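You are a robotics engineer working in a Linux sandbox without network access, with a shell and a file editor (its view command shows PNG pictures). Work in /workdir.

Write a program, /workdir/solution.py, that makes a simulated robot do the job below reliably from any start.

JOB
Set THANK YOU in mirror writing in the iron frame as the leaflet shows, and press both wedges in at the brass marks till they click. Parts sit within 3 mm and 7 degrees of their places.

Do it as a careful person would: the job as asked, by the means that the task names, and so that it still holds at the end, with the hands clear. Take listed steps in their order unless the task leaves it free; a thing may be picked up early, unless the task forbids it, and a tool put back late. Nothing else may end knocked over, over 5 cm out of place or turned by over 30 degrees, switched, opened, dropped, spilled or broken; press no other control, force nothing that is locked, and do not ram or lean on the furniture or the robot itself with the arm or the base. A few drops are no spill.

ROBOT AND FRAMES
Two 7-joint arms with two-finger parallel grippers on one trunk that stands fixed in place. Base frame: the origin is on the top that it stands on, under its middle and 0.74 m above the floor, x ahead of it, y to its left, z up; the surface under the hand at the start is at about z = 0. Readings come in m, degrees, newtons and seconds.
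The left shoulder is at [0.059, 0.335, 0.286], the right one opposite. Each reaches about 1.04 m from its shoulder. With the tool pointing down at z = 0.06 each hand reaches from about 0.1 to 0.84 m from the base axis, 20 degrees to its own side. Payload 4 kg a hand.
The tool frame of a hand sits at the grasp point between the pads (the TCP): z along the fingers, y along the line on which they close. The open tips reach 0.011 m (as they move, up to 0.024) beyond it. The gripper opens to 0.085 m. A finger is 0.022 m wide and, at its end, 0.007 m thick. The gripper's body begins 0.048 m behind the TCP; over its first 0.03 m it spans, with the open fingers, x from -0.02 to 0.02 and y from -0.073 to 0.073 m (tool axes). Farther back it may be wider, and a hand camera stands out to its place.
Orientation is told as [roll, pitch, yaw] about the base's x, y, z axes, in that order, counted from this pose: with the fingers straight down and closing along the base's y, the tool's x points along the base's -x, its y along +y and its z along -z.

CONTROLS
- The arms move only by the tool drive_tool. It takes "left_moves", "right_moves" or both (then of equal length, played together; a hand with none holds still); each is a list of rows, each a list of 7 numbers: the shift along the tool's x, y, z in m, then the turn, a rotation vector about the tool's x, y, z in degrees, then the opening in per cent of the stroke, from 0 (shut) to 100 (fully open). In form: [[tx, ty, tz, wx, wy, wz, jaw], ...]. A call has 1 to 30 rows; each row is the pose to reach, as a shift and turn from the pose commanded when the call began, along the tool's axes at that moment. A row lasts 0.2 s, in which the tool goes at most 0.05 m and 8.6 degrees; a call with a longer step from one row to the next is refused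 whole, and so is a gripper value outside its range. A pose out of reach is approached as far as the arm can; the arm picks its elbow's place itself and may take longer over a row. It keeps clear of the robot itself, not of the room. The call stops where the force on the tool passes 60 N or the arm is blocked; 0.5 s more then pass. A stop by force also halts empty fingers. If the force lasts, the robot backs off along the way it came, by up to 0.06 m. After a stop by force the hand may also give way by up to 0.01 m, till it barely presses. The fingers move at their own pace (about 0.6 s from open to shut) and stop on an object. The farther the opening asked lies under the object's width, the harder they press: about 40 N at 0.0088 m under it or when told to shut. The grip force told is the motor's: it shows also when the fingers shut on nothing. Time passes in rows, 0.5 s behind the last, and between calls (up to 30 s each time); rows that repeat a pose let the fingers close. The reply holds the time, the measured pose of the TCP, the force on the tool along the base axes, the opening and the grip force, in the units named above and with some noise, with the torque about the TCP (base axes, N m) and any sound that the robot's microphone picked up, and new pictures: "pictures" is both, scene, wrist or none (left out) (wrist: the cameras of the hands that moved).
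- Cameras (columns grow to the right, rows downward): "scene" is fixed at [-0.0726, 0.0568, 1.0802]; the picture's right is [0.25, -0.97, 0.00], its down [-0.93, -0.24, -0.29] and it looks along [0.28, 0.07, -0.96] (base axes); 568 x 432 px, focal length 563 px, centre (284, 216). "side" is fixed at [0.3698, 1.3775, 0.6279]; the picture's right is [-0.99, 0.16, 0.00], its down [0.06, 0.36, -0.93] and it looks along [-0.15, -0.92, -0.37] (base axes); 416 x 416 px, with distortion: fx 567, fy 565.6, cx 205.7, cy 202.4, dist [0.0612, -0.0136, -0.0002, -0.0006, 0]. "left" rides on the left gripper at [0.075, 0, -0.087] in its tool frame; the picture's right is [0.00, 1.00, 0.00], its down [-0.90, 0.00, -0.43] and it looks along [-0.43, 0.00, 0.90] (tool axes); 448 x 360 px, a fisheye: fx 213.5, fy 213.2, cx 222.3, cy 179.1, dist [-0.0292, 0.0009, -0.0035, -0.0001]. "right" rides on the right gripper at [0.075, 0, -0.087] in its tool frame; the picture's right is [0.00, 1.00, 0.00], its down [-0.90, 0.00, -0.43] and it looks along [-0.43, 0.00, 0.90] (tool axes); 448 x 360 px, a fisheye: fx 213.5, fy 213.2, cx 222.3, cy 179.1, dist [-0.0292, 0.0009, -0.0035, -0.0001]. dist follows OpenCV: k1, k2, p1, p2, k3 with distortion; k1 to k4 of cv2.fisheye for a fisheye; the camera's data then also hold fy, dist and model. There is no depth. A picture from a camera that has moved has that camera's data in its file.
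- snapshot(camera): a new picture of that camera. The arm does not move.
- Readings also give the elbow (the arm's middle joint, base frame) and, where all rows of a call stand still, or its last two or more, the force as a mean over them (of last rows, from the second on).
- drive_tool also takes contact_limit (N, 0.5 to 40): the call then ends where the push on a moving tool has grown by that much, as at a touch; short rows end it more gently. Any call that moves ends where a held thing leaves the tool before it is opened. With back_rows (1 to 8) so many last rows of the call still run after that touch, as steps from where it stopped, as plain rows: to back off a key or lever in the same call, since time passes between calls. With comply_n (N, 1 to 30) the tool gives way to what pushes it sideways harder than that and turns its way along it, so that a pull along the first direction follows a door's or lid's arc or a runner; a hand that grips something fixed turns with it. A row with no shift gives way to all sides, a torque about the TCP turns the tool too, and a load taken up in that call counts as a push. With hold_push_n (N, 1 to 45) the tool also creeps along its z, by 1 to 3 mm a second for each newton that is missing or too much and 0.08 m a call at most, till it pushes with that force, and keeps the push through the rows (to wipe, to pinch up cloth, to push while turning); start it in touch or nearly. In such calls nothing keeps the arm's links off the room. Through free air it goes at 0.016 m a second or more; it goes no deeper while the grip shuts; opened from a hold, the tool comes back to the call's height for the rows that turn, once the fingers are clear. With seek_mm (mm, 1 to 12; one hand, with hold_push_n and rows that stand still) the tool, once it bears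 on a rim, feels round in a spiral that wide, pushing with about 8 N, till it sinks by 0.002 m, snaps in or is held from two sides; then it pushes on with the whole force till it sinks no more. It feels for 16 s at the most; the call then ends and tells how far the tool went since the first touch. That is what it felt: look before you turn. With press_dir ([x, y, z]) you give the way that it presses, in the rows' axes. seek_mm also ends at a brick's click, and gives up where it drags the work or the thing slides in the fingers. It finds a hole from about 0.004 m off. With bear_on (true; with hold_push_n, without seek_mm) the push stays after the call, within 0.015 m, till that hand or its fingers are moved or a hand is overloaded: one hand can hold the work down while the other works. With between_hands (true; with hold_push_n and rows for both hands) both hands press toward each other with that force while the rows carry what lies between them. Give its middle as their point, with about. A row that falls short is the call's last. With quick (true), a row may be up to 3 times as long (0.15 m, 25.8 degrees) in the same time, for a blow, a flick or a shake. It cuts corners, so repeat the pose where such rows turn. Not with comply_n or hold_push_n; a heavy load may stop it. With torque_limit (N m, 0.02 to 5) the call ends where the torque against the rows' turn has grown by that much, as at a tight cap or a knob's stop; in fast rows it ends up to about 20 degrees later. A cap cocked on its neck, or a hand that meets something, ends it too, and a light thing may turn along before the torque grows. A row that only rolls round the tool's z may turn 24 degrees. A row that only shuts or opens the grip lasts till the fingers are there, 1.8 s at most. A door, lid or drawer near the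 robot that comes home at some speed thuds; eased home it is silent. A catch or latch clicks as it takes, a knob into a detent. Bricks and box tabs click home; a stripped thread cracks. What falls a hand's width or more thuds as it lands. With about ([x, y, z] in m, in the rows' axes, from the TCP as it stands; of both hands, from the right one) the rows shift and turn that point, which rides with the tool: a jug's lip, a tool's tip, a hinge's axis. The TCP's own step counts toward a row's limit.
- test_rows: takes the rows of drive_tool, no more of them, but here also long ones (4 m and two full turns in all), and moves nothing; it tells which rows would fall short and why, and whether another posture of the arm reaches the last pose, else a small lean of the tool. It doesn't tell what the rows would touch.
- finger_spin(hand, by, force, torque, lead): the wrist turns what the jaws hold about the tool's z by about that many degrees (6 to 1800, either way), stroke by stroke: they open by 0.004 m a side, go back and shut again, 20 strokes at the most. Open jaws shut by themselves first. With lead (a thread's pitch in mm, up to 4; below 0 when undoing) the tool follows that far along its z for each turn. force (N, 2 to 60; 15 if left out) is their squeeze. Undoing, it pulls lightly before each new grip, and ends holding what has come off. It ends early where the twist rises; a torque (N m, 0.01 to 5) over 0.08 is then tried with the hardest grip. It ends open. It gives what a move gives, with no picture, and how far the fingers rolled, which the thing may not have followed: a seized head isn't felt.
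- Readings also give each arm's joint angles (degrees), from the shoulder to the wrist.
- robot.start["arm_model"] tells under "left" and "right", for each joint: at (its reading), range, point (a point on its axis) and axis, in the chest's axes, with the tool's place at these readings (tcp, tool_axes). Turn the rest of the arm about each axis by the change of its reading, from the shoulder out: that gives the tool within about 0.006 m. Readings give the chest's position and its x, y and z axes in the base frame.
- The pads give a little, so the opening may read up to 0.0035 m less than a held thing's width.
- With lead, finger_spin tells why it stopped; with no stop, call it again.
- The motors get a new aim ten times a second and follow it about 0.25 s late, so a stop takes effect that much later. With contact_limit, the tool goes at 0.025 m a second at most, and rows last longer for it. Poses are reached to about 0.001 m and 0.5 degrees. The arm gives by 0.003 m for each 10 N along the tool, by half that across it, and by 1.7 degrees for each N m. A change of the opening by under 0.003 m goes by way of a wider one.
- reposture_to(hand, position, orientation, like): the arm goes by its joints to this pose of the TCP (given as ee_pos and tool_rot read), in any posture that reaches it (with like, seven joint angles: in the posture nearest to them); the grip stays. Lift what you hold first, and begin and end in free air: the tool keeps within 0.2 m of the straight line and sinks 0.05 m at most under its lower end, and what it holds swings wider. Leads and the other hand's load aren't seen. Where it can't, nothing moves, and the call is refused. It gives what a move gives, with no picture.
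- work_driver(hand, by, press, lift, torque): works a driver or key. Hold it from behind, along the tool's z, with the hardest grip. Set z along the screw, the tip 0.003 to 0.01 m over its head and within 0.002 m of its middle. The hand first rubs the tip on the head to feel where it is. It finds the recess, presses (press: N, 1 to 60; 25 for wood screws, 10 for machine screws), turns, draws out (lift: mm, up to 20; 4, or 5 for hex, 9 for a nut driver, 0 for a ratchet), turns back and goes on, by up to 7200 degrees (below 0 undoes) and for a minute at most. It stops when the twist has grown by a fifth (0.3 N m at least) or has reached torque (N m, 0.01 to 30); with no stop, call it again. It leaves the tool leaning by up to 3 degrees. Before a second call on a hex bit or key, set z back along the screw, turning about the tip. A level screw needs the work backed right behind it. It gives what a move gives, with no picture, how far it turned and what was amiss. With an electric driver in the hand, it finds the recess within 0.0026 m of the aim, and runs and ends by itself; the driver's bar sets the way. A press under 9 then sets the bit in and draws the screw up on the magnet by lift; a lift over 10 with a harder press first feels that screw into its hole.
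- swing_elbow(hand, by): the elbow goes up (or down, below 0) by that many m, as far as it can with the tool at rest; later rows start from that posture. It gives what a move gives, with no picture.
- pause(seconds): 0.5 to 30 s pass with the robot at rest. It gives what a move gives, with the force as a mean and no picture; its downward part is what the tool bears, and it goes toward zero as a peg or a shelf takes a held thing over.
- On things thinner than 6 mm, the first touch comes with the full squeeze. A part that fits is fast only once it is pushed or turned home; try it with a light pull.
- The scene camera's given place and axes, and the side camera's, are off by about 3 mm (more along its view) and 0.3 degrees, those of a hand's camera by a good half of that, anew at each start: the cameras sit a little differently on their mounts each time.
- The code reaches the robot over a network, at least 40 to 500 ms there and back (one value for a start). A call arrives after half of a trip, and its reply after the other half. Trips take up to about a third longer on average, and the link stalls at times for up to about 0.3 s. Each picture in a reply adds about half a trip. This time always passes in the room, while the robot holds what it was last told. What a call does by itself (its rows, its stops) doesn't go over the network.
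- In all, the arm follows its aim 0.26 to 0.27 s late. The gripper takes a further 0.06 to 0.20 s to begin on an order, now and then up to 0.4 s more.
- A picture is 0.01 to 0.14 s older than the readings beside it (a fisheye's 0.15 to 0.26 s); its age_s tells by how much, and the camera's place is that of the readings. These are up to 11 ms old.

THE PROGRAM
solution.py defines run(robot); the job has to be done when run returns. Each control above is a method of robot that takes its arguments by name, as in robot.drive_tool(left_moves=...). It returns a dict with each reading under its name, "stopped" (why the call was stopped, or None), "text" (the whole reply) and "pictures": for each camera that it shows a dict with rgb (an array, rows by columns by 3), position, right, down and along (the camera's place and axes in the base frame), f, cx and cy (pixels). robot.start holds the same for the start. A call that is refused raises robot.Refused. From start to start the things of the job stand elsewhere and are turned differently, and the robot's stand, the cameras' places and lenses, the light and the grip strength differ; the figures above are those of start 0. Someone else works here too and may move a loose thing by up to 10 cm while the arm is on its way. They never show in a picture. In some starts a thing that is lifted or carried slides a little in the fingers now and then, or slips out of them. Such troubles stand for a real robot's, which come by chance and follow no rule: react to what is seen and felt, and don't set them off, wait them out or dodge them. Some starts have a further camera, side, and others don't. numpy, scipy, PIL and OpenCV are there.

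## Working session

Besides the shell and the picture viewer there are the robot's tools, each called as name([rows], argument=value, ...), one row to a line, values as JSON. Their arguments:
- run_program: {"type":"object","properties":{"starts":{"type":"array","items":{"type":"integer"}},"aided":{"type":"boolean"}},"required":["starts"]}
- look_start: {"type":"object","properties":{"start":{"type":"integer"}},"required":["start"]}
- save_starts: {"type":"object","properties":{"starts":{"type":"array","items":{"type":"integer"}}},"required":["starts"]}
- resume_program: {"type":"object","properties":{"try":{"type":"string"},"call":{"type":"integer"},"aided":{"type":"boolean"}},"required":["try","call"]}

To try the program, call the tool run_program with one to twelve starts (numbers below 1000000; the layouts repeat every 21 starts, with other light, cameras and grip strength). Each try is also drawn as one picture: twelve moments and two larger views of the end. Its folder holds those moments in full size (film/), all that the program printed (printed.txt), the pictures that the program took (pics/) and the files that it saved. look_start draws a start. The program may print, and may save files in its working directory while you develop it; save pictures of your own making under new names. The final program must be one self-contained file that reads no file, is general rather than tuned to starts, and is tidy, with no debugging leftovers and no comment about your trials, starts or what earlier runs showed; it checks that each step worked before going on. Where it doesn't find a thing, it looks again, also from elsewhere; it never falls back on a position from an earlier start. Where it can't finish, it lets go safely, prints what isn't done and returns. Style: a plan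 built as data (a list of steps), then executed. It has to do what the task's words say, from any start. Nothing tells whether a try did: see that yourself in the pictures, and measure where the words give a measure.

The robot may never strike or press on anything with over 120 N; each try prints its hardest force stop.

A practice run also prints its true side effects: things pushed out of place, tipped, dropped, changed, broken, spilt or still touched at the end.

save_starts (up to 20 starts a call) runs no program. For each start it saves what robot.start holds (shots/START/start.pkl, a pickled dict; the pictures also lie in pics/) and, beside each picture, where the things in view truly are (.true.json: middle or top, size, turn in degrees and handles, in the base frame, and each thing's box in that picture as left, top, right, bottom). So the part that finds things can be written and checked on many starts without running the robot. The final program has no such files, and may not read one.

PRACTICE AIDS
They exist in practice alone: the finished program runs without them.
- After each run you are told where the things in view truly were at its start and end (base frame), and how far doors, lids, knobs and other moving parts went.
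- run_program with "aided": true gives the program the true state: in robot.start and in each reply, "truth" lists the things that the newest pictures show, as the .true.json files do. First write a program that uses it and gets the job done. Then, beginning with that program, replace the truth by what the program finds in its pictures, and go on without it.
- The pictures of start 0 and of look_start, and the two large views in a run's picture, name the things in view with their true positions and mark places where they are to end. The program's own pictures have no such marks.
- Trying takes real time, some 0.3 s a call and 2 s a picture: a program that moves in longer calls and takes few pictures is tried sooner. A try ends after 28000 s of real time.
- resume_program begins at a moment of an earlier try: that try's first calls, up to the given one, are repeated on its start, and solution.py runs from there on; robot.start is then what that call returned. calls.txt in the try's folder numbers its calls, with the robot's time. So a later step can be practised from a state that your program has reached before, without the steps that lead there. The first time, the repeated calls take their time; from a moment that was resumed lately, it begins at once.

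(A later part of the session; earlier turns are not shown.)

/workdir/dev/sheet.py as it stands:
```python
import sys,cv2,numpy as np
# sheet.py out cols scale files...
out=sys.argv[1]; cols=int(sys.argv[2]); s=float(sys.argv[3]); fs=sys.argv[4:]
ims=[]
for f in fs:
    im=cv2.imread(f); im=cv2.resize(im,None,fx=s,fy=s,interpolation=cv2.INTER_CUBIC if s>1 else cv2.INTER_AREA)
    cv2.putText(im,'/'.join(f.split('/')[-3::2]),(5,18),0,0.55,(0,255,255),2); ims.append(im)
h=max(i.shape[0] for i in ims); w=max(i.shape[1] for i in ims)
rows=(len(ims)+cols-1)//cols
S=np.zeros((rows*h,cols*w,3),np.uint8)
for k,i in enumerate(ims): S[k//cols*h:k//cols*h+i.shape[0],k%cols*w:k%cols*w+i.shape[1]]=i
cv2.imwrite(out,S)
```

View /workdir/view/a.png

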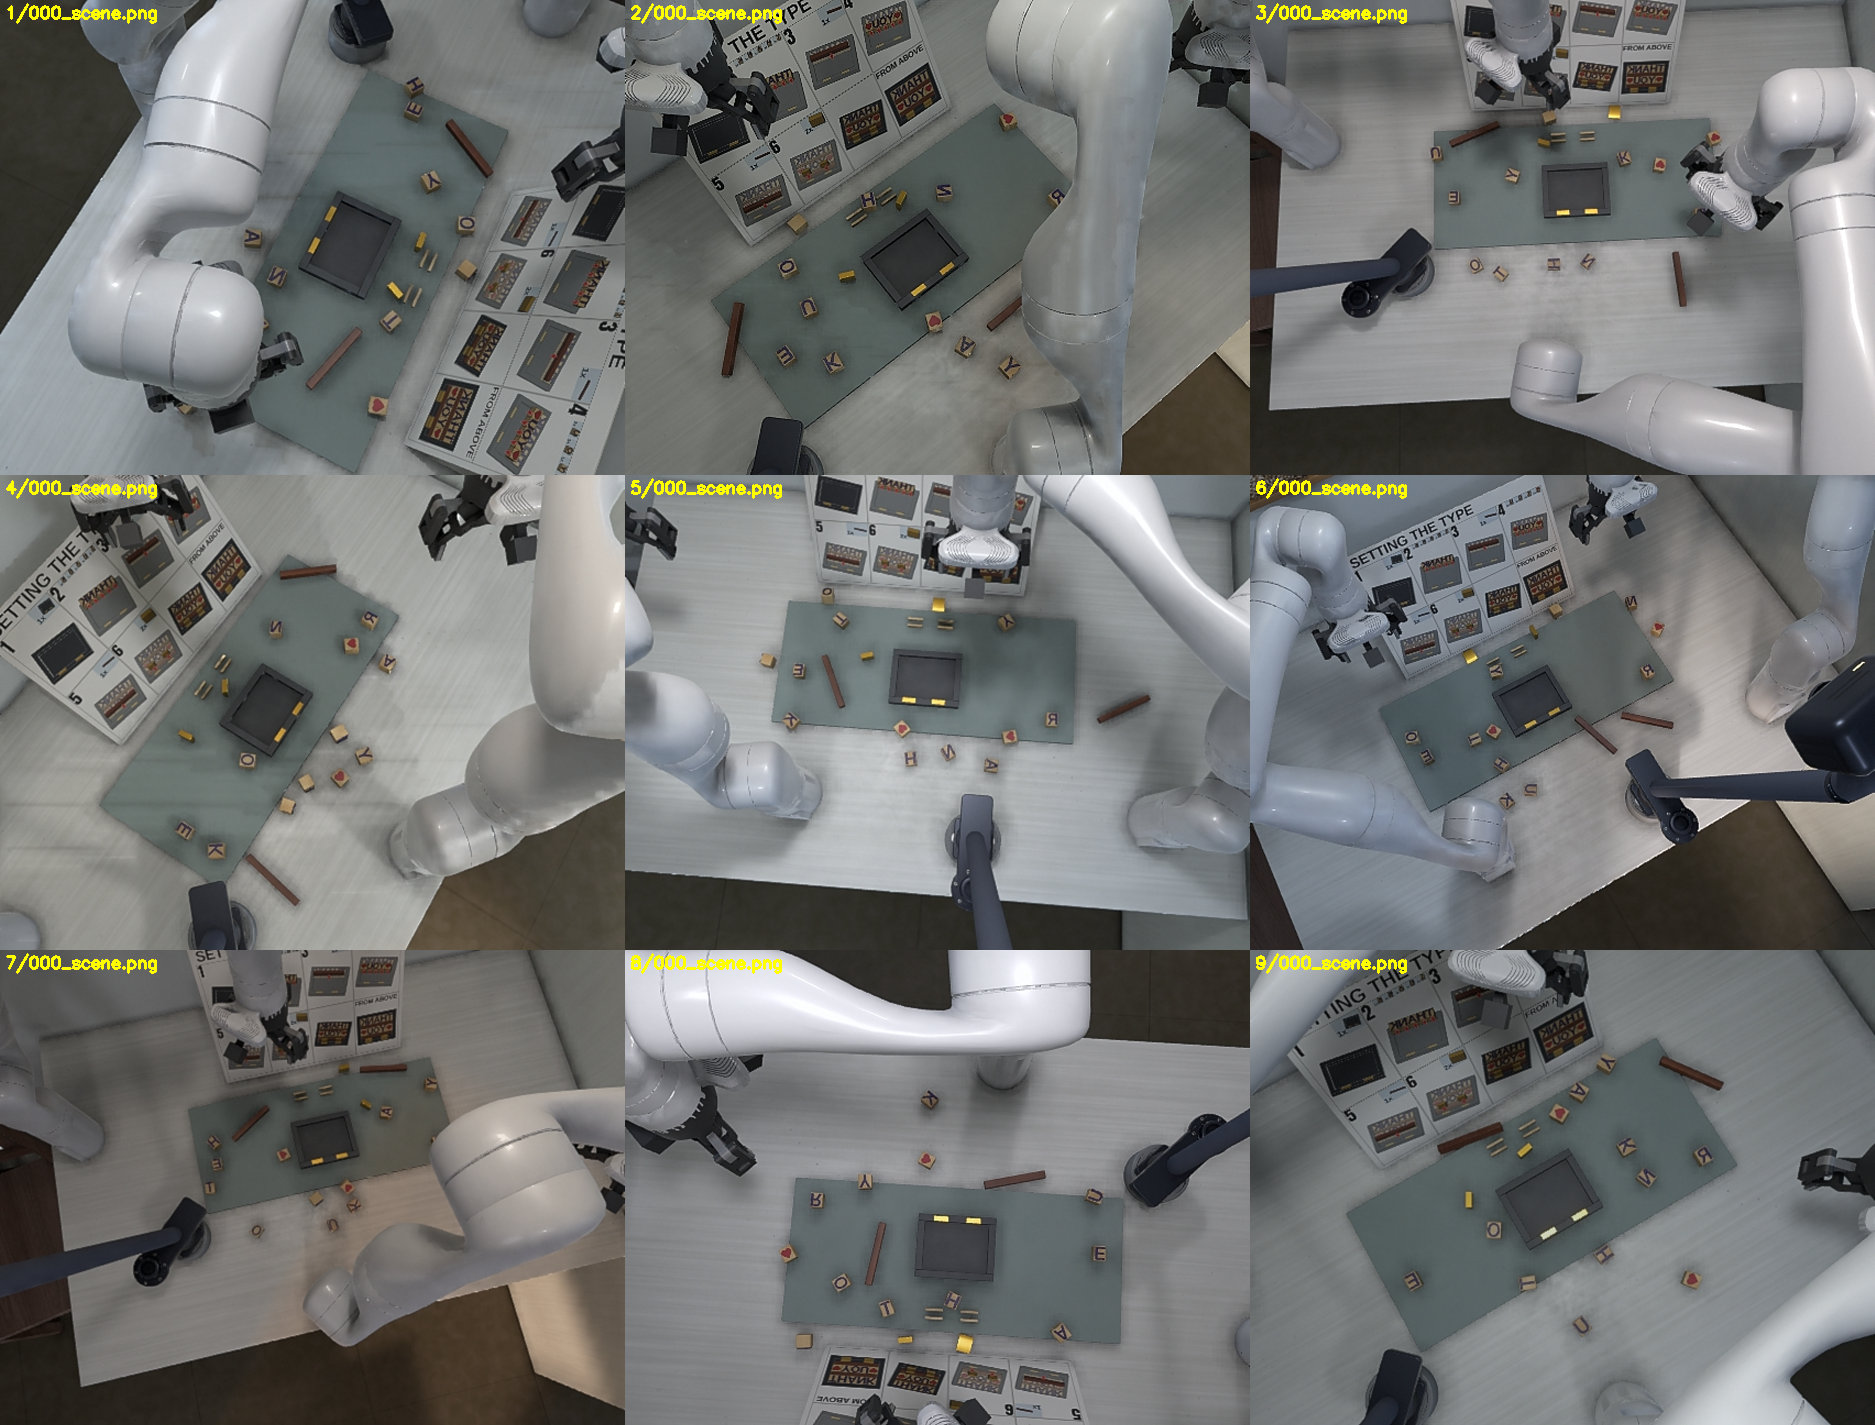

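View /workdir/view/b.png

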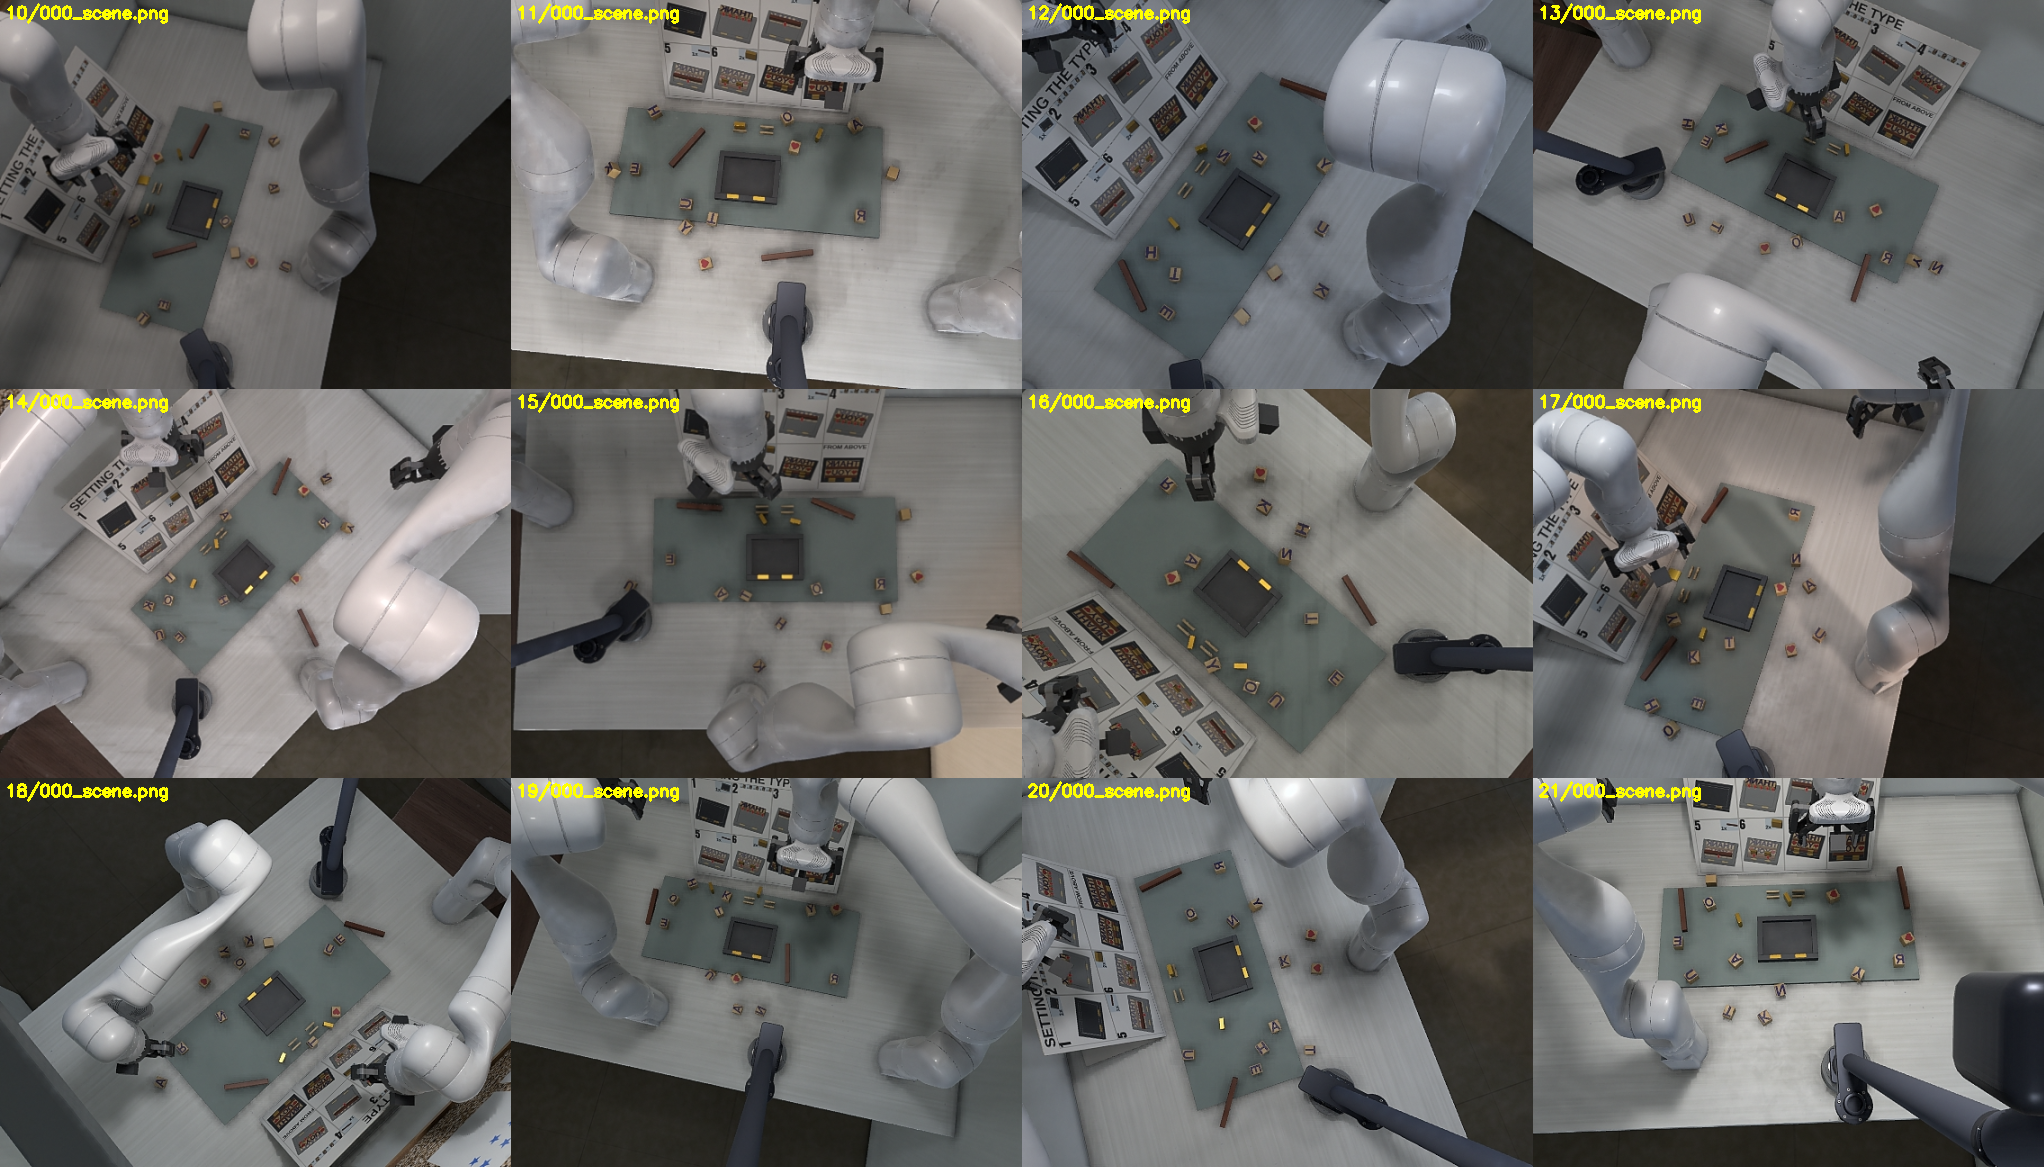

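```bash
cd /workdir; cat > dev/explib.py <<'E'
import numpy as np, time, os, sys, pickle
from scipy.spatial.transform import Rotation as Rot
R0=np.diag([-1.,1.,-1.])
def rpy2R(r): return Rot.from_euler('xyz',r,degrees=True).as_matrix()@R0
def R2rpy(R): return Rot.from_matrix(R@R0).as_euler('xyz',degrees=True)
def tool(yaw,tilt=0,roll=0):
    return Rot.from_euler('z',yaw,degrees=True).as_matrix()@Rot.from_euler('y',tilt,degrees=True).as_matrix()@Rot.from_euler('x',roll,degrees=True).as_matrix()@R0
class B:
    def __init__(s,robot):
        s.r=robot; s.last=robot.start; s.jaw={'left':100,'right':100}; s.log=[]
        for h in s.jaw: s.jaw[h]=min(100,robot.start[h+'_width']/0.085*100)
    def pose(s,h): return np.array(s.last[h+'_ee_pos']),rpy2R(s.last[h+'_tool_rot'])
    def rows(s,h,p,R,jaw,v=0.04,w=8.0,hold=0):
        p0,Ra=s.pose(h)
        d=Ra.T@(np.array(p)-p0); rv=Rot.from_matrix(Ra.T@R).as_rotvec(degrees=True)
        n=int(max(1,np.ceil(np.linalg.norm(d)/v),np.ceil(np.linalg.norm(rv)/w)))
        rows=[[*(d*k/n),*(rv*k/n),jaw] for k in range(1,n+1)]
        return [[float(x) for x in r] for r in rows+[rows[-1]]*hold]
    def go(s,h,p=None,R=None,jaw=None,v=0.04,w=8.0,hold=0,pics='none',**kw):
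        p0,Ra=s.pose(h)
        if p is None: p=p0
        if R is None: R=Ra
        if jaw is not None: s.jaw[h]=jaw
        while True:
            rows=s.rows(h,p,R,s.jaw[h],v,w,hold)
            t=time.time()
            s.last=s.r.drive_tool(**{h+'_moves':rows[:30]},pictures=pics if len(rows)<=30 else 'none',**kw)
            if len(rows)<=30 or s.last['stopped']: break
        p1,R1=s.pose(h)
        L=s.last
        print(f"t={L['time_s']:.1f} real={time.time()-t:.1f} {h} p={np.round(p1,4)} err={np.round((p1-p)*1000,1)} rerr={np.round(Rot.from_matrix(R1@R.T).as_rotvec(degrees=True),2)} F={L[h+'_force']} w={L[h+'_width']} gf={L[h+'_grasp_force']} q={L[h+'_joint angles']} stop={L['stopped']}",{k:v for k,v in L.items() if k not in s.r.start and k!='pictures'} or '')
        s.keep(L)
        return L
    def keep(s,L):
        if L.get('pictures'): s.log.append(L)
    def snap(s,c):
        t=time.time(); L=s.r.snapshot(camera=c); print('snap',c,round(time.time()-t,1),[k for k in L]); s.keep(L); return L
    def save(s,name='log.pkl'): pickle.dump(s.log,open(name,'wb'))
E
cat dev/explib.py > solution.py; cat >> solution.py <<'E'
def run(robot):
    print(os.getcwd(),os.listdir('.'),os.path.exists('/workdir/dev/explib.py'),sys.version,os.cpu_count())
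    b=B(robot)
    h='right'
    b.go(h,[0.37,0.05,0.33],tool(0))
    # leaflet views
    for p,t in [([0.42,0.11,0.25],-30),([0.46,0.0,0.22],-30),([0.46,0.22,0.22],-30),([0.43,0.22,0.13],-25),([0.43,0.11,0.13],-25),([0.43,0.0,0.13],-25)]:
        b.go(h,p,tool(0,t),hold=1,pics='wrist')
    print(b.last['text'])
    b.go(h,[0.33,0.109,0.12],tool(0),hold=1,pics='wrist')
    b.go(h,[0.32,0.109,0.06],tool(0),hold=1,pics='wrist')
    b.go(h,[0.39,0.109,0.06],tool(0),hold=1,pics='wrist')
    b.go(h,[0.36,0.218,0.06],tool(0),hold=1,pics='wrist')
    b.go(h,[0.36,0.218,0.06],tool(70),hold=1,pics='wrist')
    b.go(h,[0.26,0.225,0.06],tool(0),hold=1,pics='wrist')
    b.go(h,[0.30,0.109,0.10],tool(0),hold=1,jaw=0,pics='wrist')
    b.go(h,[0.30,0.0,0.15],tool(160),hold=1,jaw=30,pics='both')
    b.go(h,[0.25,0.0,0.15],tool(179,-35),hold=1,jaw=100,pics='both')
    b.snap('side')
    b.save()
E
```

```text
(no output)
```

run_program(starts=[0], aided=true)

```text
start 0: the program ran to its end; ended at 29 s after 17 calls; force stops 0; side effects: none; picture: runs/003_start0/film.png
truly, at the start (base frame, m): letter t block middle [0.13, 0.24, 0.012], turned 66.0 degrees; letter h block middle [0.458, 0.284, 0.011], turned -152.0 degrees; letter a block middle [0.245, 0.225, 0.021], turned 42.0 degrees; letter n block middle [0.176, 0.129, 0.015], turned -77.0 degrees; letter k block middle [0.115, 0.163, 0.012], turned 122.0 degrees; spacing bar middle [0.379, 0.349, 0.016], turned 7.0 degrees; heart block middle [0.4, -0.001, 0.021], turned -159.0 degrees; letter y block middle [0.204, -0.042, 0.021], turned 61.0 degrees; letter o block middle [0.389, 0.286, 0.021], turned 115.0 degrees; letter u block middle [0.212, 0.322, 0.021], turned -143.0 degrees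; heart block middle [0.284, -0.161, 0.021], turned -156.0 degrees; spacing bar middle [0.42, -0.169, 0.016], turned 3.0 degrees; brass wedge middle [0.344, 0.218, 0.023], turned -162.0 degrees; brass wedge middle [0.393, 0.105, 0.023], turned -155.0 degrees; iron type frame middle [0.298, 0.109, 0.017], turned -90.0 degrees; type setting leaflet middle [0.573, 0.109, 0.133], turned -90.0 degrees
truly, at the end (base frame, m): letter t block middle [0.13, 0.24, 0.012], turned 66.0 degrees; letter h block middle [0.458, 0.284, 0.011], turned -152.0 degrees; letter a block middle [0.245, 0.225, 0.021], turned 42.0 degrees; letter n block middle [0.176, 0.129, 0.015], turned -77.0 degrees; letter k block middle [0.115, 0.163, 0.012], turned 122.0 degrees; spacing bar middle [0.379, 0.349, 0.016], turned 7.0 degrees; heart block middle [0.4, -0.001, 0.021], turned -159.0 degrees; letter y block middle [0.204, -0.042, 0.021], turned 61.0 degrees; letter o block middle [0.389, 0.286, 0.021], turned 115.0 degrees; letter u block middle [0.212, 0.322, 0.021], turned -143.0 degrees; heart block middle [0.284, -0.161, 0.021], turned -156.0 degrees; spacing bar middle [0.42, -0.169, 0.016], turned 3.0 degrees; brass wedge middle [0.344, 0.218, 0.023], turned -162.0 degrees; brass wedge middle [0.393, 0.105, 0.023], turned -155.0 degrees; iron type frame middle [0.298, 0.109, 0.017], turned -90.0 degrees; type board middle [0.318, 0.109, 0.009], turned -90.0 degrees
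 117.5] stop=None {"right joints allow a turn about the tool's z of": [340.0, -100.0]}
t=13.5 real=2.1 right p=[0.3195 0.108  0.0588] err=[-0.5 -1.  -1.2] rerr=[ 0.1 -0.1  0.1] F=[-0.6, 0.2, -0.5] w=0.0851 gf=0.3 q=[55.8, 43.5, -5.6, 92.1, 5.5, 44.5, 116.2] stop=None {"right joints allow a turn about the tool's z of": [350.0, -100.0]}
t=14.9 real=1.4 right p=[0.3896 0.1093 0.06  ] err=[-0.4  0.3  0. ] rerr=[ 0.1 -0.1 -0.4] F=[-0.6, -0.4, 0.4] w=0.0851 gf=0.0 q=[49.2, 47.4, -6.7, 82.9, 6.4, 49.9, 121.8] stop=None {"right joints allow a turn about the tool's z of": [350.0, -90.0]}
t=16.3 real=1.6 right p=[0.3608 0.2155 0.0604] err=[ 0.8 -2.5  0.4] rerr=[-0.2 -0.1  0.1] F=[0.6, 0.2, -0.1] w=0.0851 gf=0.0 q=[58.7, 56.1, -5.3, 62.8, 5.3, 61.4, 115.8] stop=None {"right joints allow a turn about the tool's z of": [330.0, -80.0]}
t=18.9 real=2.2 right p=[0.3584 0.2185 0.06  ] err=[-1.6  0.5  0. ] rerr=[-0.06  0.13 -0.  ] F=[0.6, 0.4, -0.9] w=0.0851 gf=0.0 q=[50.6, 58.8, -24.9, 62.0, 23.5, 63.8, 175.0] stop=None {"right joints allow a turn about the tool's z of": [360.0, -10.0]}
t=21.6 real=2.3 right p=[0.2595 0.2255 0.0609] err=[-0.5  0.5  0.9] rerr=[-0.  -0.1 -0.1] F=[-0.2, 0.3, 0.4] w=0.0851 gf=0.1 q=[66.0, 52.1, -8.1, 72.3, 7.8, 56.1, 104.5] stop=None {"right joints allow a turn about the tool's z of": [320.0, -100.0]}
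t=23.2 real=1.8 right p=[0.3007 0.1085 0.0992] err=[ 0.7 -0.5 -0.8] rerr=[ 0.1  0.1 -0. ] F=[0.1, 1.1, -0.2] w=0.0002 gf=30.9 q=[54.9, 39.2, -9.8, 92.0, 8.1, 49.4, 112.3] stop=None {"right joints allow a turn about the tool's z of": [340.0, -100.0]}
t=27.6 real=3.7 right p=[0.2992 0.0266 0.1373] err=[ -0.8  26.6 -12.7] rerr=[ 2.90e-01  3.00e-02 -3.94e+01] F=[-0.8, 0.5, -0.1] w=0.0258 gf=0.1 q=[20.2, 89.4, -118.5, 103.3, 82.5, 117.3, 175.2] stop=None {'right hand out of reach, approached as far as the arm can': 'row 17 (row 17: joint 6, 7 at its end (1 is at the shoulder); short by 0.006 m and 9.0 degrees)', "right joints allow a turn about the tool's z of": [360.0, 0.0]}
t=29.1 real=1.9 right p=[0.2984 0.0263 0.1372] err=[ 48.4  26.3 -12.8] rerr=[-18.38 -31.17 -56.16] F=[-0.2, -0.3, -0.1] w=0.0852 gf=0.1 q=[20.2, 89.4, -118.5, 103.0, 82.1, 117.2, 175.6] stop=None {'right hand out of reach, approached as far as the arm can': 'row 1 (row 1: joint 6, 7 at its end (1 is at the shoulder); short by 0.005 m and 7.0 degrees)', "right joints allow a turn about the tool's z of": [360.0, 0.0]}
snap side 1.0 ['stopped', 'text', 'taken', 'truth', 'pictures']
```

```bash
cd /workdir; ls runs/003_start0 runs/003_start0/pics; head -c 4500 runs/003_start0/printed.txt; cat runs/003_start0/calls.txt | cut -c1-200| head -5; python3 dev/sheet.py view/a.png 2 2 runs/003_start0/pics/00{1,2,3,4}_right.png
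```

```text
runs/003_start0:
calls.txt
film
film.png
log.pkl
pics
printed.txt
solution.py

runs/003_start0/pics:
000_left.json
000_left.png
000_right.json
000_right.png
000_scene.json
000_scene.png
000_side.json
000_side.png
002_right.json
002_right.png
003_right.json
003_right.png
004_right.json
004_right.png
006_right.json
006_right.png
007_right.json
007_right.png
008_right.json
008_right.png
009_right.json
009_right.png
011_right.json
011_right.png
012_right.json
012_right.png
013_right.json
013_right.png
014_right.json
014_right.png
016_right.json
016_right.png
017_right.json
017_right.png
018_right.json
018_right.png
018_scene.json
018_scene.png
019_right.json
019_right.png
019_scene.json
019_scene.png
020_side.json
020_side.png
/workdir/runs/003_start0 ['.link', 'solution.py', 'printed.txt', 'pics'] True 3.13.15 (main, Aug  5 2026, 12:25:43) [GCC 15.3.0] 2
t=1.0 real=0.6 right p=[0.3706 0.05   0.3294] err=[ 0.6  0.  -0.6] rerr=[ 0.1 -0.  -0.1] F=[0.4, -0.5, 0.1] w=0.0851 gf=0.0 q=[51.8, 24.8, 2.1, 70.4, -1.0, 84.7, 130.1] stop=None {"right joints allow a turn about the tool's z of": [350.0, -50.0]}
t=2.6 real=1.9 right p=[0.4205 0.1108 0.2506] err=[0.5 0.8 0.6] rerr=[-0.26  0.1   0.05] F=[0.5, 1.1, 0.1] w=0.0851 gf=0.0 q=[72.5, 29.0, 11.9, 86.9, 26.1, 53.4, 103.7] stop=None {"right joints allow a turn about the tool's z of": [280.0, -80.0]}
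t=4.2 real=1.9 right p=[0.4582 0.0006 0.2197] err=[-1.8  0.6 -0.3] rerr=[0.26 0.1  0.15] F=[-0.6, 0.1, 0.6] w=0.0851 gf=0.0 q=[62.9, 22.0, 13.0, 105.1, 30.3, 37.7, 106.8] stop=None {"right joints allow a turn about the tool's z of": [360.0, -80.0]}
t=6.3 real=2.1 right p=[0.4599 0.2194 0.2195] err=[-0.1 -0.6 -0.5] rerr=[-0.17 -0.   -0.1 ] F=[0.3, 0.0, -0.3] w=0.0851 gf=0.0 q=[70.6, 45.8, 10.2, 61.4, 22.4, 61.6, 107.0] stop=None {"right joints allow a turn about the tool's z of": [320.0, -80.0]}
t=7.7 real=1.6 right p=[0.4314 0.2206 0.13  ] err=[1.4 0.6 0. ] rerr=[ 0.09 -0.2  -0.16] F=[-0.1, -0.1, -0.6] w=0.0851 gf=0.0 q=[70.2, 49.9, 7.8, 68.0, 21.2, 53.5, 102.7] stop=None {"right joints allow a turn about the tool's z of": [330.0, -90.0]}
t=9.2 real=1.5 right p=[0.4328 0.1112 0.1299] err=[ 2.8  1.2 -0.1] rerr=[-0.09  0.1   0.16] F=[0.3, 0.4, -0.6] w=0.0851 gf=0.0 q=[67.6, 38.8, 10.5, 91.8, 23.8, 39.5, 103.0] stop=None {"right joints allow a turn about the tool's z of": [350.0, -90.0]}
t=10.6 real=1.4 right p=[ 4.290e-01 -1.000e-04  1.278e-01] err=[-1.  -0.1 -2.2] rerr=[-0.09  0.1   0.16] F=[0.0, 0.5, -0.4] w=0.0851 gf=0.1 q=[63.3, 29.7, 13.0, 111.4, 29.9, 27.2, 102.1] stop=None {"right joints allow a turn about the tool's z of": [360.0, -100.0]}
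time_s: 10.6
left_ee_pos: [0.4723, 0.5492, 0.2984]
left_tool_rot: [0.0, 0.0, -0.1]
left_force: [-0.5, 0.4, -1.1]
left_ft_torque: [0.0, -0.02, 0.0]
left_width: 0.085
left_grasp_force: 0.1
left_joint angles: [-8.7, 23.5, 29.7, 80.8, -11.6, 78.8, -141.3]
left_elbow: [0.2282, 0.3631, 0.6683]
right_ee_pos: [0.429, -0.0001, 0.1278]
right_tool_rot: [-0.1, -24.9, 0.2]
right_force: [0.0, 0.5, -0.4]
right_ft_torque: [-0.01, -0.01, 0.0]
right_width: 0.0851
right_grasp_force: 0.1
right_joint angles: [63.3, 29.7, 13.0, 111.4, 29.9, 27.2, 102.1]
right_elbow: [0.1594, -0.1439, 0.6479]
right joints allow a turn about the tool's z of: [360.0, -100.0]
chest position: [-0.0, 0.0002, 0.2857]
chest axes: [[1.0, 0.0, 0.0], [0.0, 1.0, 0.0], [0.0, 0.0, 1.0]]
t=12.2 real=2.0 right p=[0.3307 0.1086 0.1227] err=[ 0.7 -0.4  2.7] rerr=[ 0.1 -0.1  0.1] F=[-0.4, -1.1, 0.4] w=0.0851 gf=0.2 q=[54.0, 38.5, -7.0, 87.6, 5.4, 54.1, 117.5] stop=None {"right joints allow a turn about the tool's z of": [340.0, -100.0]}
t=13.5 real=2.1 right p=[0.3195 0.108  0.0588] err=[-0.5 -1.  -1.2] rerr=[ 0.1 -0.1  0.1] F=[-0.6, 0.2, -0.5] w=0.0851 gf=0.3 q=[55.8, 43.5, -5.6, 92.1, 5.5, 44.5, 116.2] stop=None {"right joints allow a turn about the tool's z of": [350.0, -100.0]}
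t=14.9 real=1.4 right p=[0.3896 0.1093 0.06  ] err=[-0.4  0.3  0. ] rerr=[ 0.1 -0.1 -0.4] F=[-0.6, -0.4, 0.4] w=0.0851 gf=0.0 q=[49.2, 47.4, -6.7, 82.9, 6.4, 49.9, 121.8] stop=None {"right joints allow a turn about the tool's z of": [350.0, -90.0]}
t=16.3 real=1.6 right p=[0.3608 0.2155 0.0604] err=[ 0.8 -2.5  0.4] rerr=[-0.2 -0.1  0.1] F=[0.6, 0.2, -0.1] w=0.0851 gf=0.0 q=[58.7, 56.1, -5.3, 62.8, 5.3, 61.4, 115.8] stop=None {"right joints allow a turn about the tool's z of": [330.0, -80.0]}
t=18.9 real=2.2 right p=[0.3584 0.2185 0.06  ] err=[-1.6  0.5  0. ] rerr=[-0.06  0.13 -0.  ] F=[0.6, 0.4, -0.9] w=0.0851 gf=0.0 q=[50.6, 58.8, -24.9, 62.0, 23.5, 63.8, 175.0] stop=None {"right joints allow a turn about the tool's z of": [360.0, -10.0]}
t=21.6 real=2.3 right p=[0.2595 0.2255 0.0609] err=[-0.5  0.5  0.9] rerr=[-0.  -0.1 -0.1] F=[-0.2, 0.3, 0.4] w=0.0851 gf=0.1 q=[66.0, 52.1, -8.1, 72.3, 7.8, 56.1, 104.5] stop=None {"right joints allow a turn about the tool's z of": [320.0, -100.0]}
t=23.2 real=1.8 right p=[0.3007 0.1085 0.0992] err=[ 0.7 -0.5 -0.8] rerr=[ 0.1  0.1 -0. ] F=[0.1, 1.1, -0.2] w=0.0002 gf=30.9 q=[54.9, 39.2, -9.8, 92.0, 8.1, 49.4, 112.3] stop=None {"right joints allow a turn about the tool's z of": [340.0, -100.0]}
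t=27.6 real=3.7 right p=[0.2992 0.0266 0.1373] err=[ -0.8  26.6 -12.7] rerr=[ 2.90e-01  3.00e-02 -3.94e+01] F=[-0.81 1.0 s drive_tool
2 2.6 s drive_tool
3 4.2 s drive_tool
4 6.3 s drive_tool
5 7.7 s drive_tool[ WARN:0@0.020] global loadsave.cpp:275 findDecoder imread_('runs/003_start0/pics/001_right.png'): can't open/read file: check file path/integrity
Traceback (most recent call last):
  File "/workdir/dev/sheet.py", line 6, in <module>
    im=cv2.imread(f); im=cv2.resize(im,None,fx=s,fy=s,interpolation=cv2.INTER_CUBIC if s>1 else cv2.INTER_AREA)
                         ~~~~~~~~~~^^^^^^^^^^^^^^^^^^^^^^^^^^^^^^^^^^^^^^^^^^^^^^^^^^^^^^^^^^^^^^^^^^^^^^^^^^^^
cv2.error: OpenCV(4.12.0) /io/opencv/modules/imgproc/src/resize.cpp:4208: error: (-215:Assertion failed) !ssize.empty() in function 'resize'
```

```bash
cd /workdir; python3 - <<'E'
import cv2,numpy as np
ims=[cv2.imread(f'runs/003_start0/pics/{k:03d}_right.png')[::-1,::-1] for k in (2,7,8,9)]
ims=[cv2.resize(i[60:330,24:424],None,fx=2.3,fy=2.3,interpolation=cv2.INTER_CUBIC) for i in ims]
cv2.imwrite('view/a.png',np.vstack([np.hstack(ims[:2]),np.hstack(ims[2:])]))
ims=[cv2.imread(f'runs/003_start0/pics/{k:03d}_right.png') for k in (12,13,14,16,17,18)]
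ims=[cv2.resize(i,None,fx=1.5,fy=1.5,interpolation=cv2.INTER_CUBIC) for i in ims]
cv2.imwrite('view/b.png',np.vstack([np.hstack(ims[:3]),np.hstack(ims[3:])]))
E
```

```text
(no output)
```

View /workdir/view/a.png

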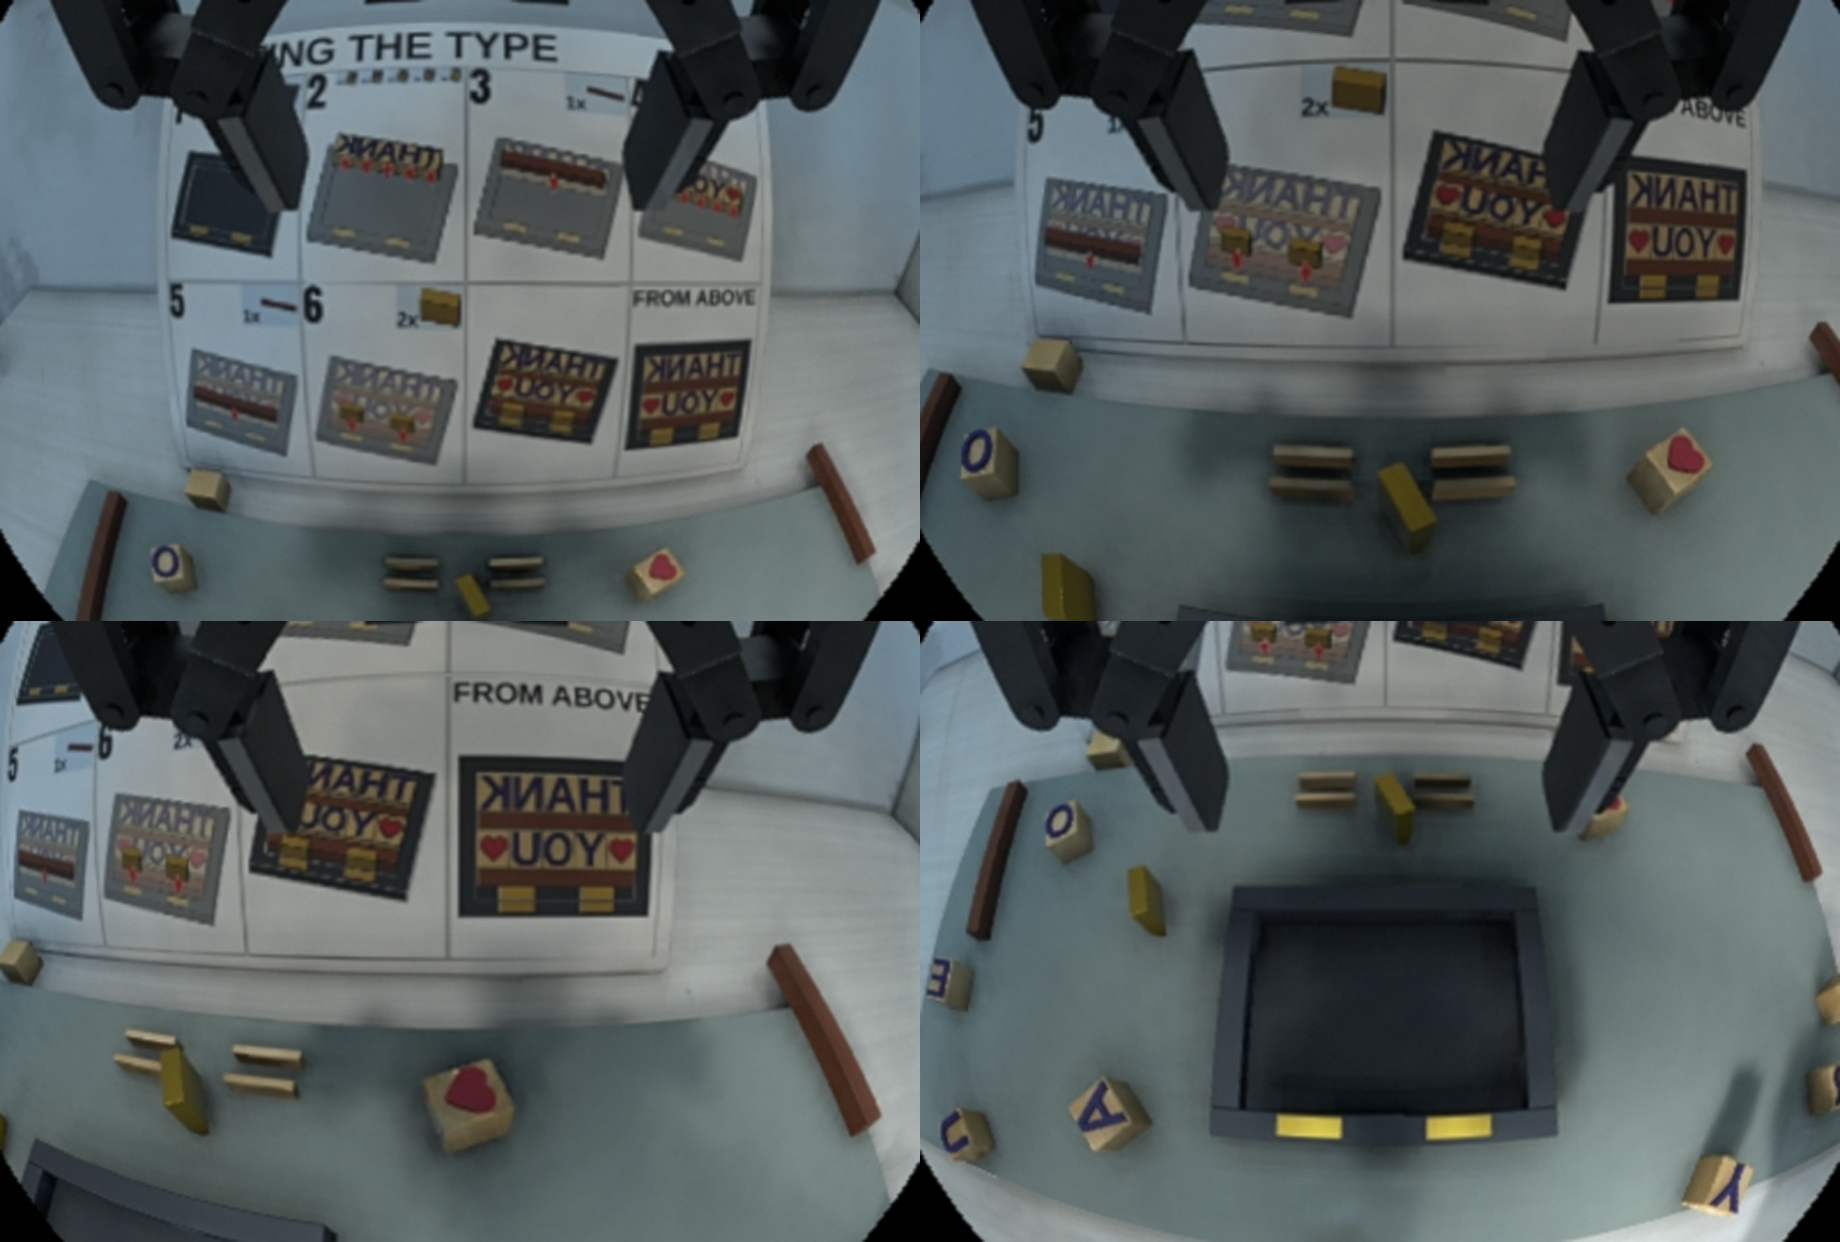

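View /workdir/view/b.png

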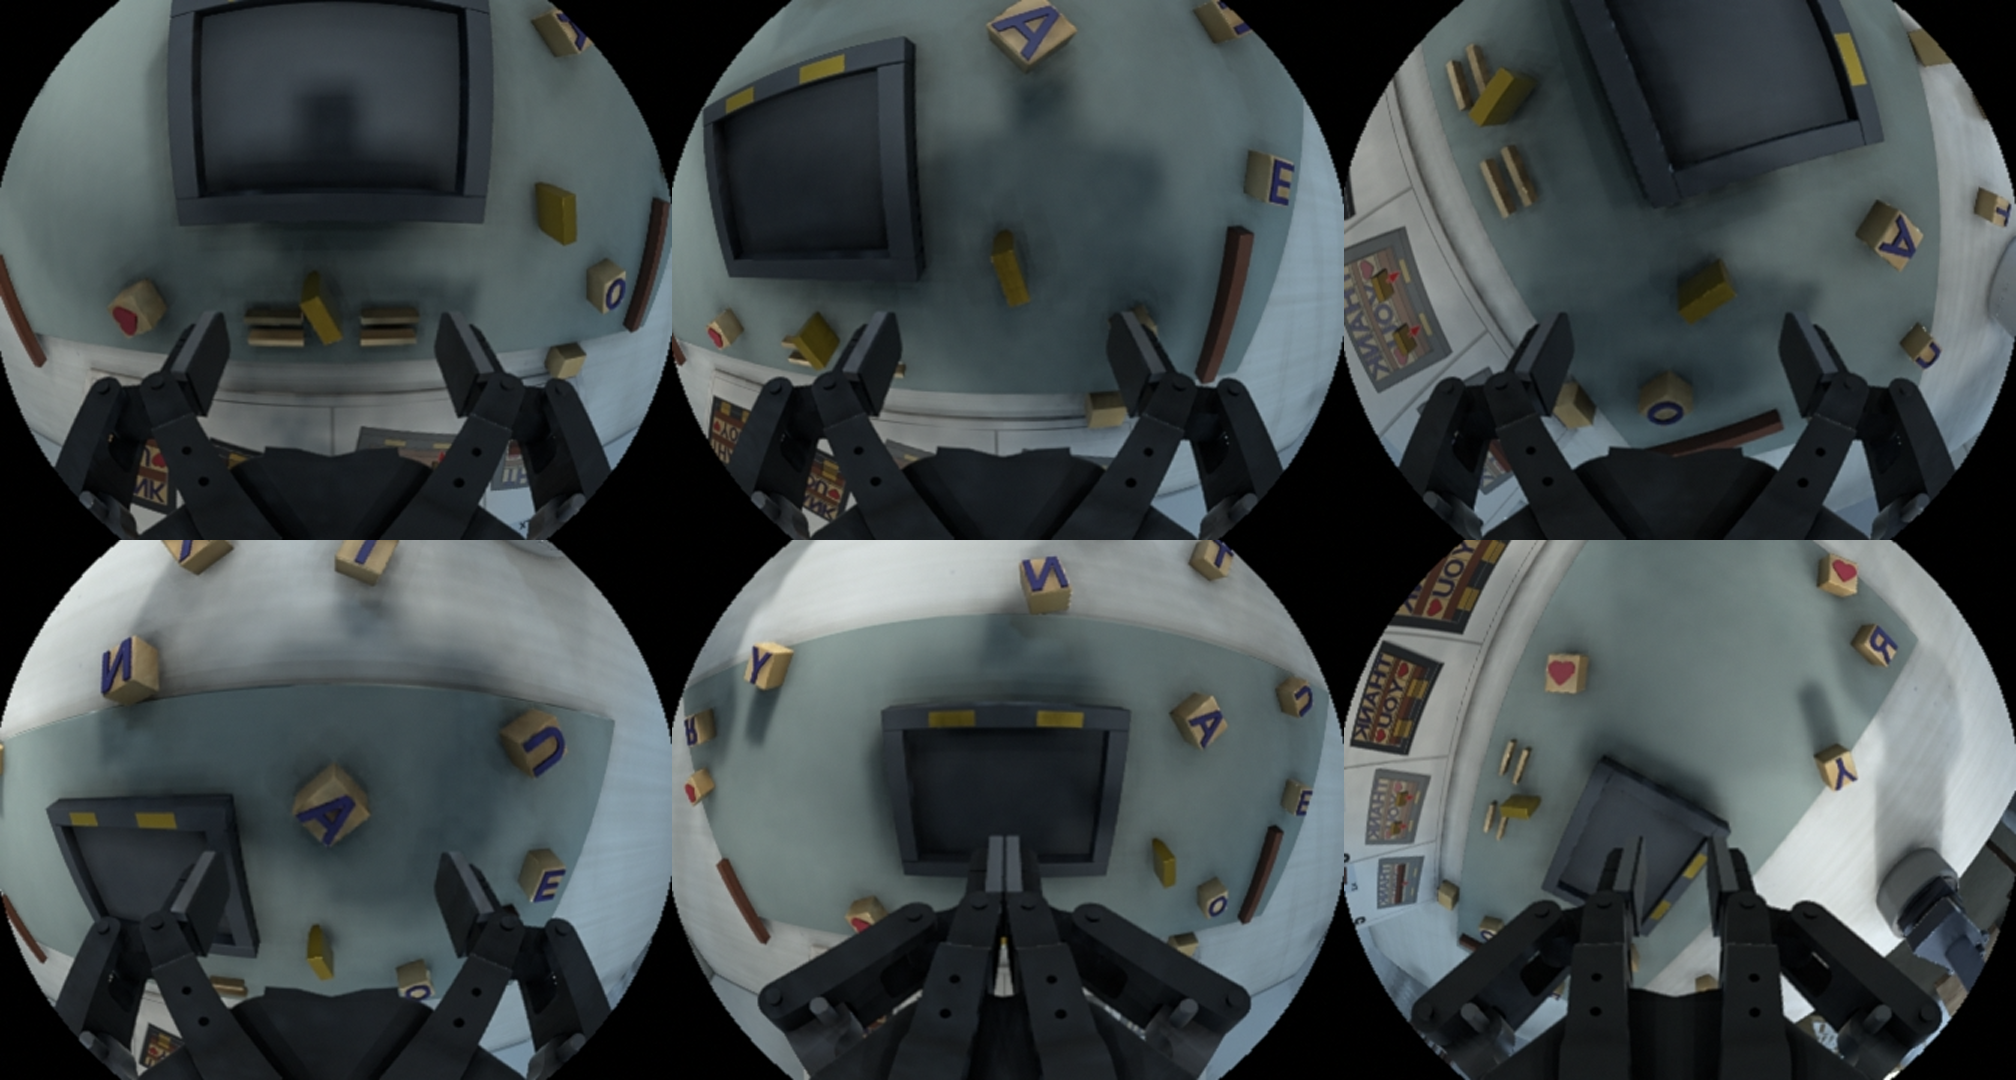

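```bash
cd /workdir; python3 - <<'E'
import cv2,numpy as np
def c(k,x,y,w=70,s=6.5,g=0.6):
    im=cv2.imread(f'runs/003_start0/pics/{k:03d}_right.png')[y-w//2:y+w//2,x-w//2:x+w//2]
    im=cv2.resize(im,(450,450),interpolation=cv2.INTER_CUBIC)
    return (255*(im/255.)**g).astype(np.uint8)
a=[c(12,370,142),c(12,213,205),c(13,225,180),c(14,240,195)]
b=[c(16,220,178),c(8,447-24-int(440/2.3)+0,0+200) if 0 else c(8,230,248),c(9,205,228,100),c(13,135,50,90)]
cv2.imwrite('view/a.png',np.vstack([np.hstack(a),np.hstack(b)]))
E
cat runs/003_start0/pics/012_right.json; python3 -c "
import pickle
L=pickle.load(open('/workdir/runs/003_start0/log.pkl','rb'))
print(L[6]['truth'][-1]); print(len(L[6]['truth']),[t['name'] for t in L[6]['truth']]); print(L[-1]['text'],L[-1]['taken'])"
```

```text
{"position": [0.3138, 0.1103, 0.1484], "right": [0.0081, 1.0, 0.0019], "down": [0.9019, -0.0081, 0.4318], "along": [0.4318, -0.0018, -0.902], "f": 213.5, "cx": 222.3, "cy": 179.1, "fy": 213.2, "dist": [-0.0292, 0.0009, -0.0035, -0.0001], "model": "fisheye", "age_s": 0.182}{'name': 'type board', 'centre': [0.318, 0.109, 0.009], 'size': [0.58, 0.25, 0.018], 'yaw': -90.0, 'tilt': 0, 'foot_top_z': [0.0, 0.018]}
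16 ['letter t block', 'letter h block', 'letter a block', 'letter n block', 'letter k block', 'spacing bar', 'heart block', 'letter y block', 'letter o block', 'letter u block', 'heart block', 'spacing bar', 'brass wedge', 'brass wedge', 'iron type frame', 'type board']
taken 
```

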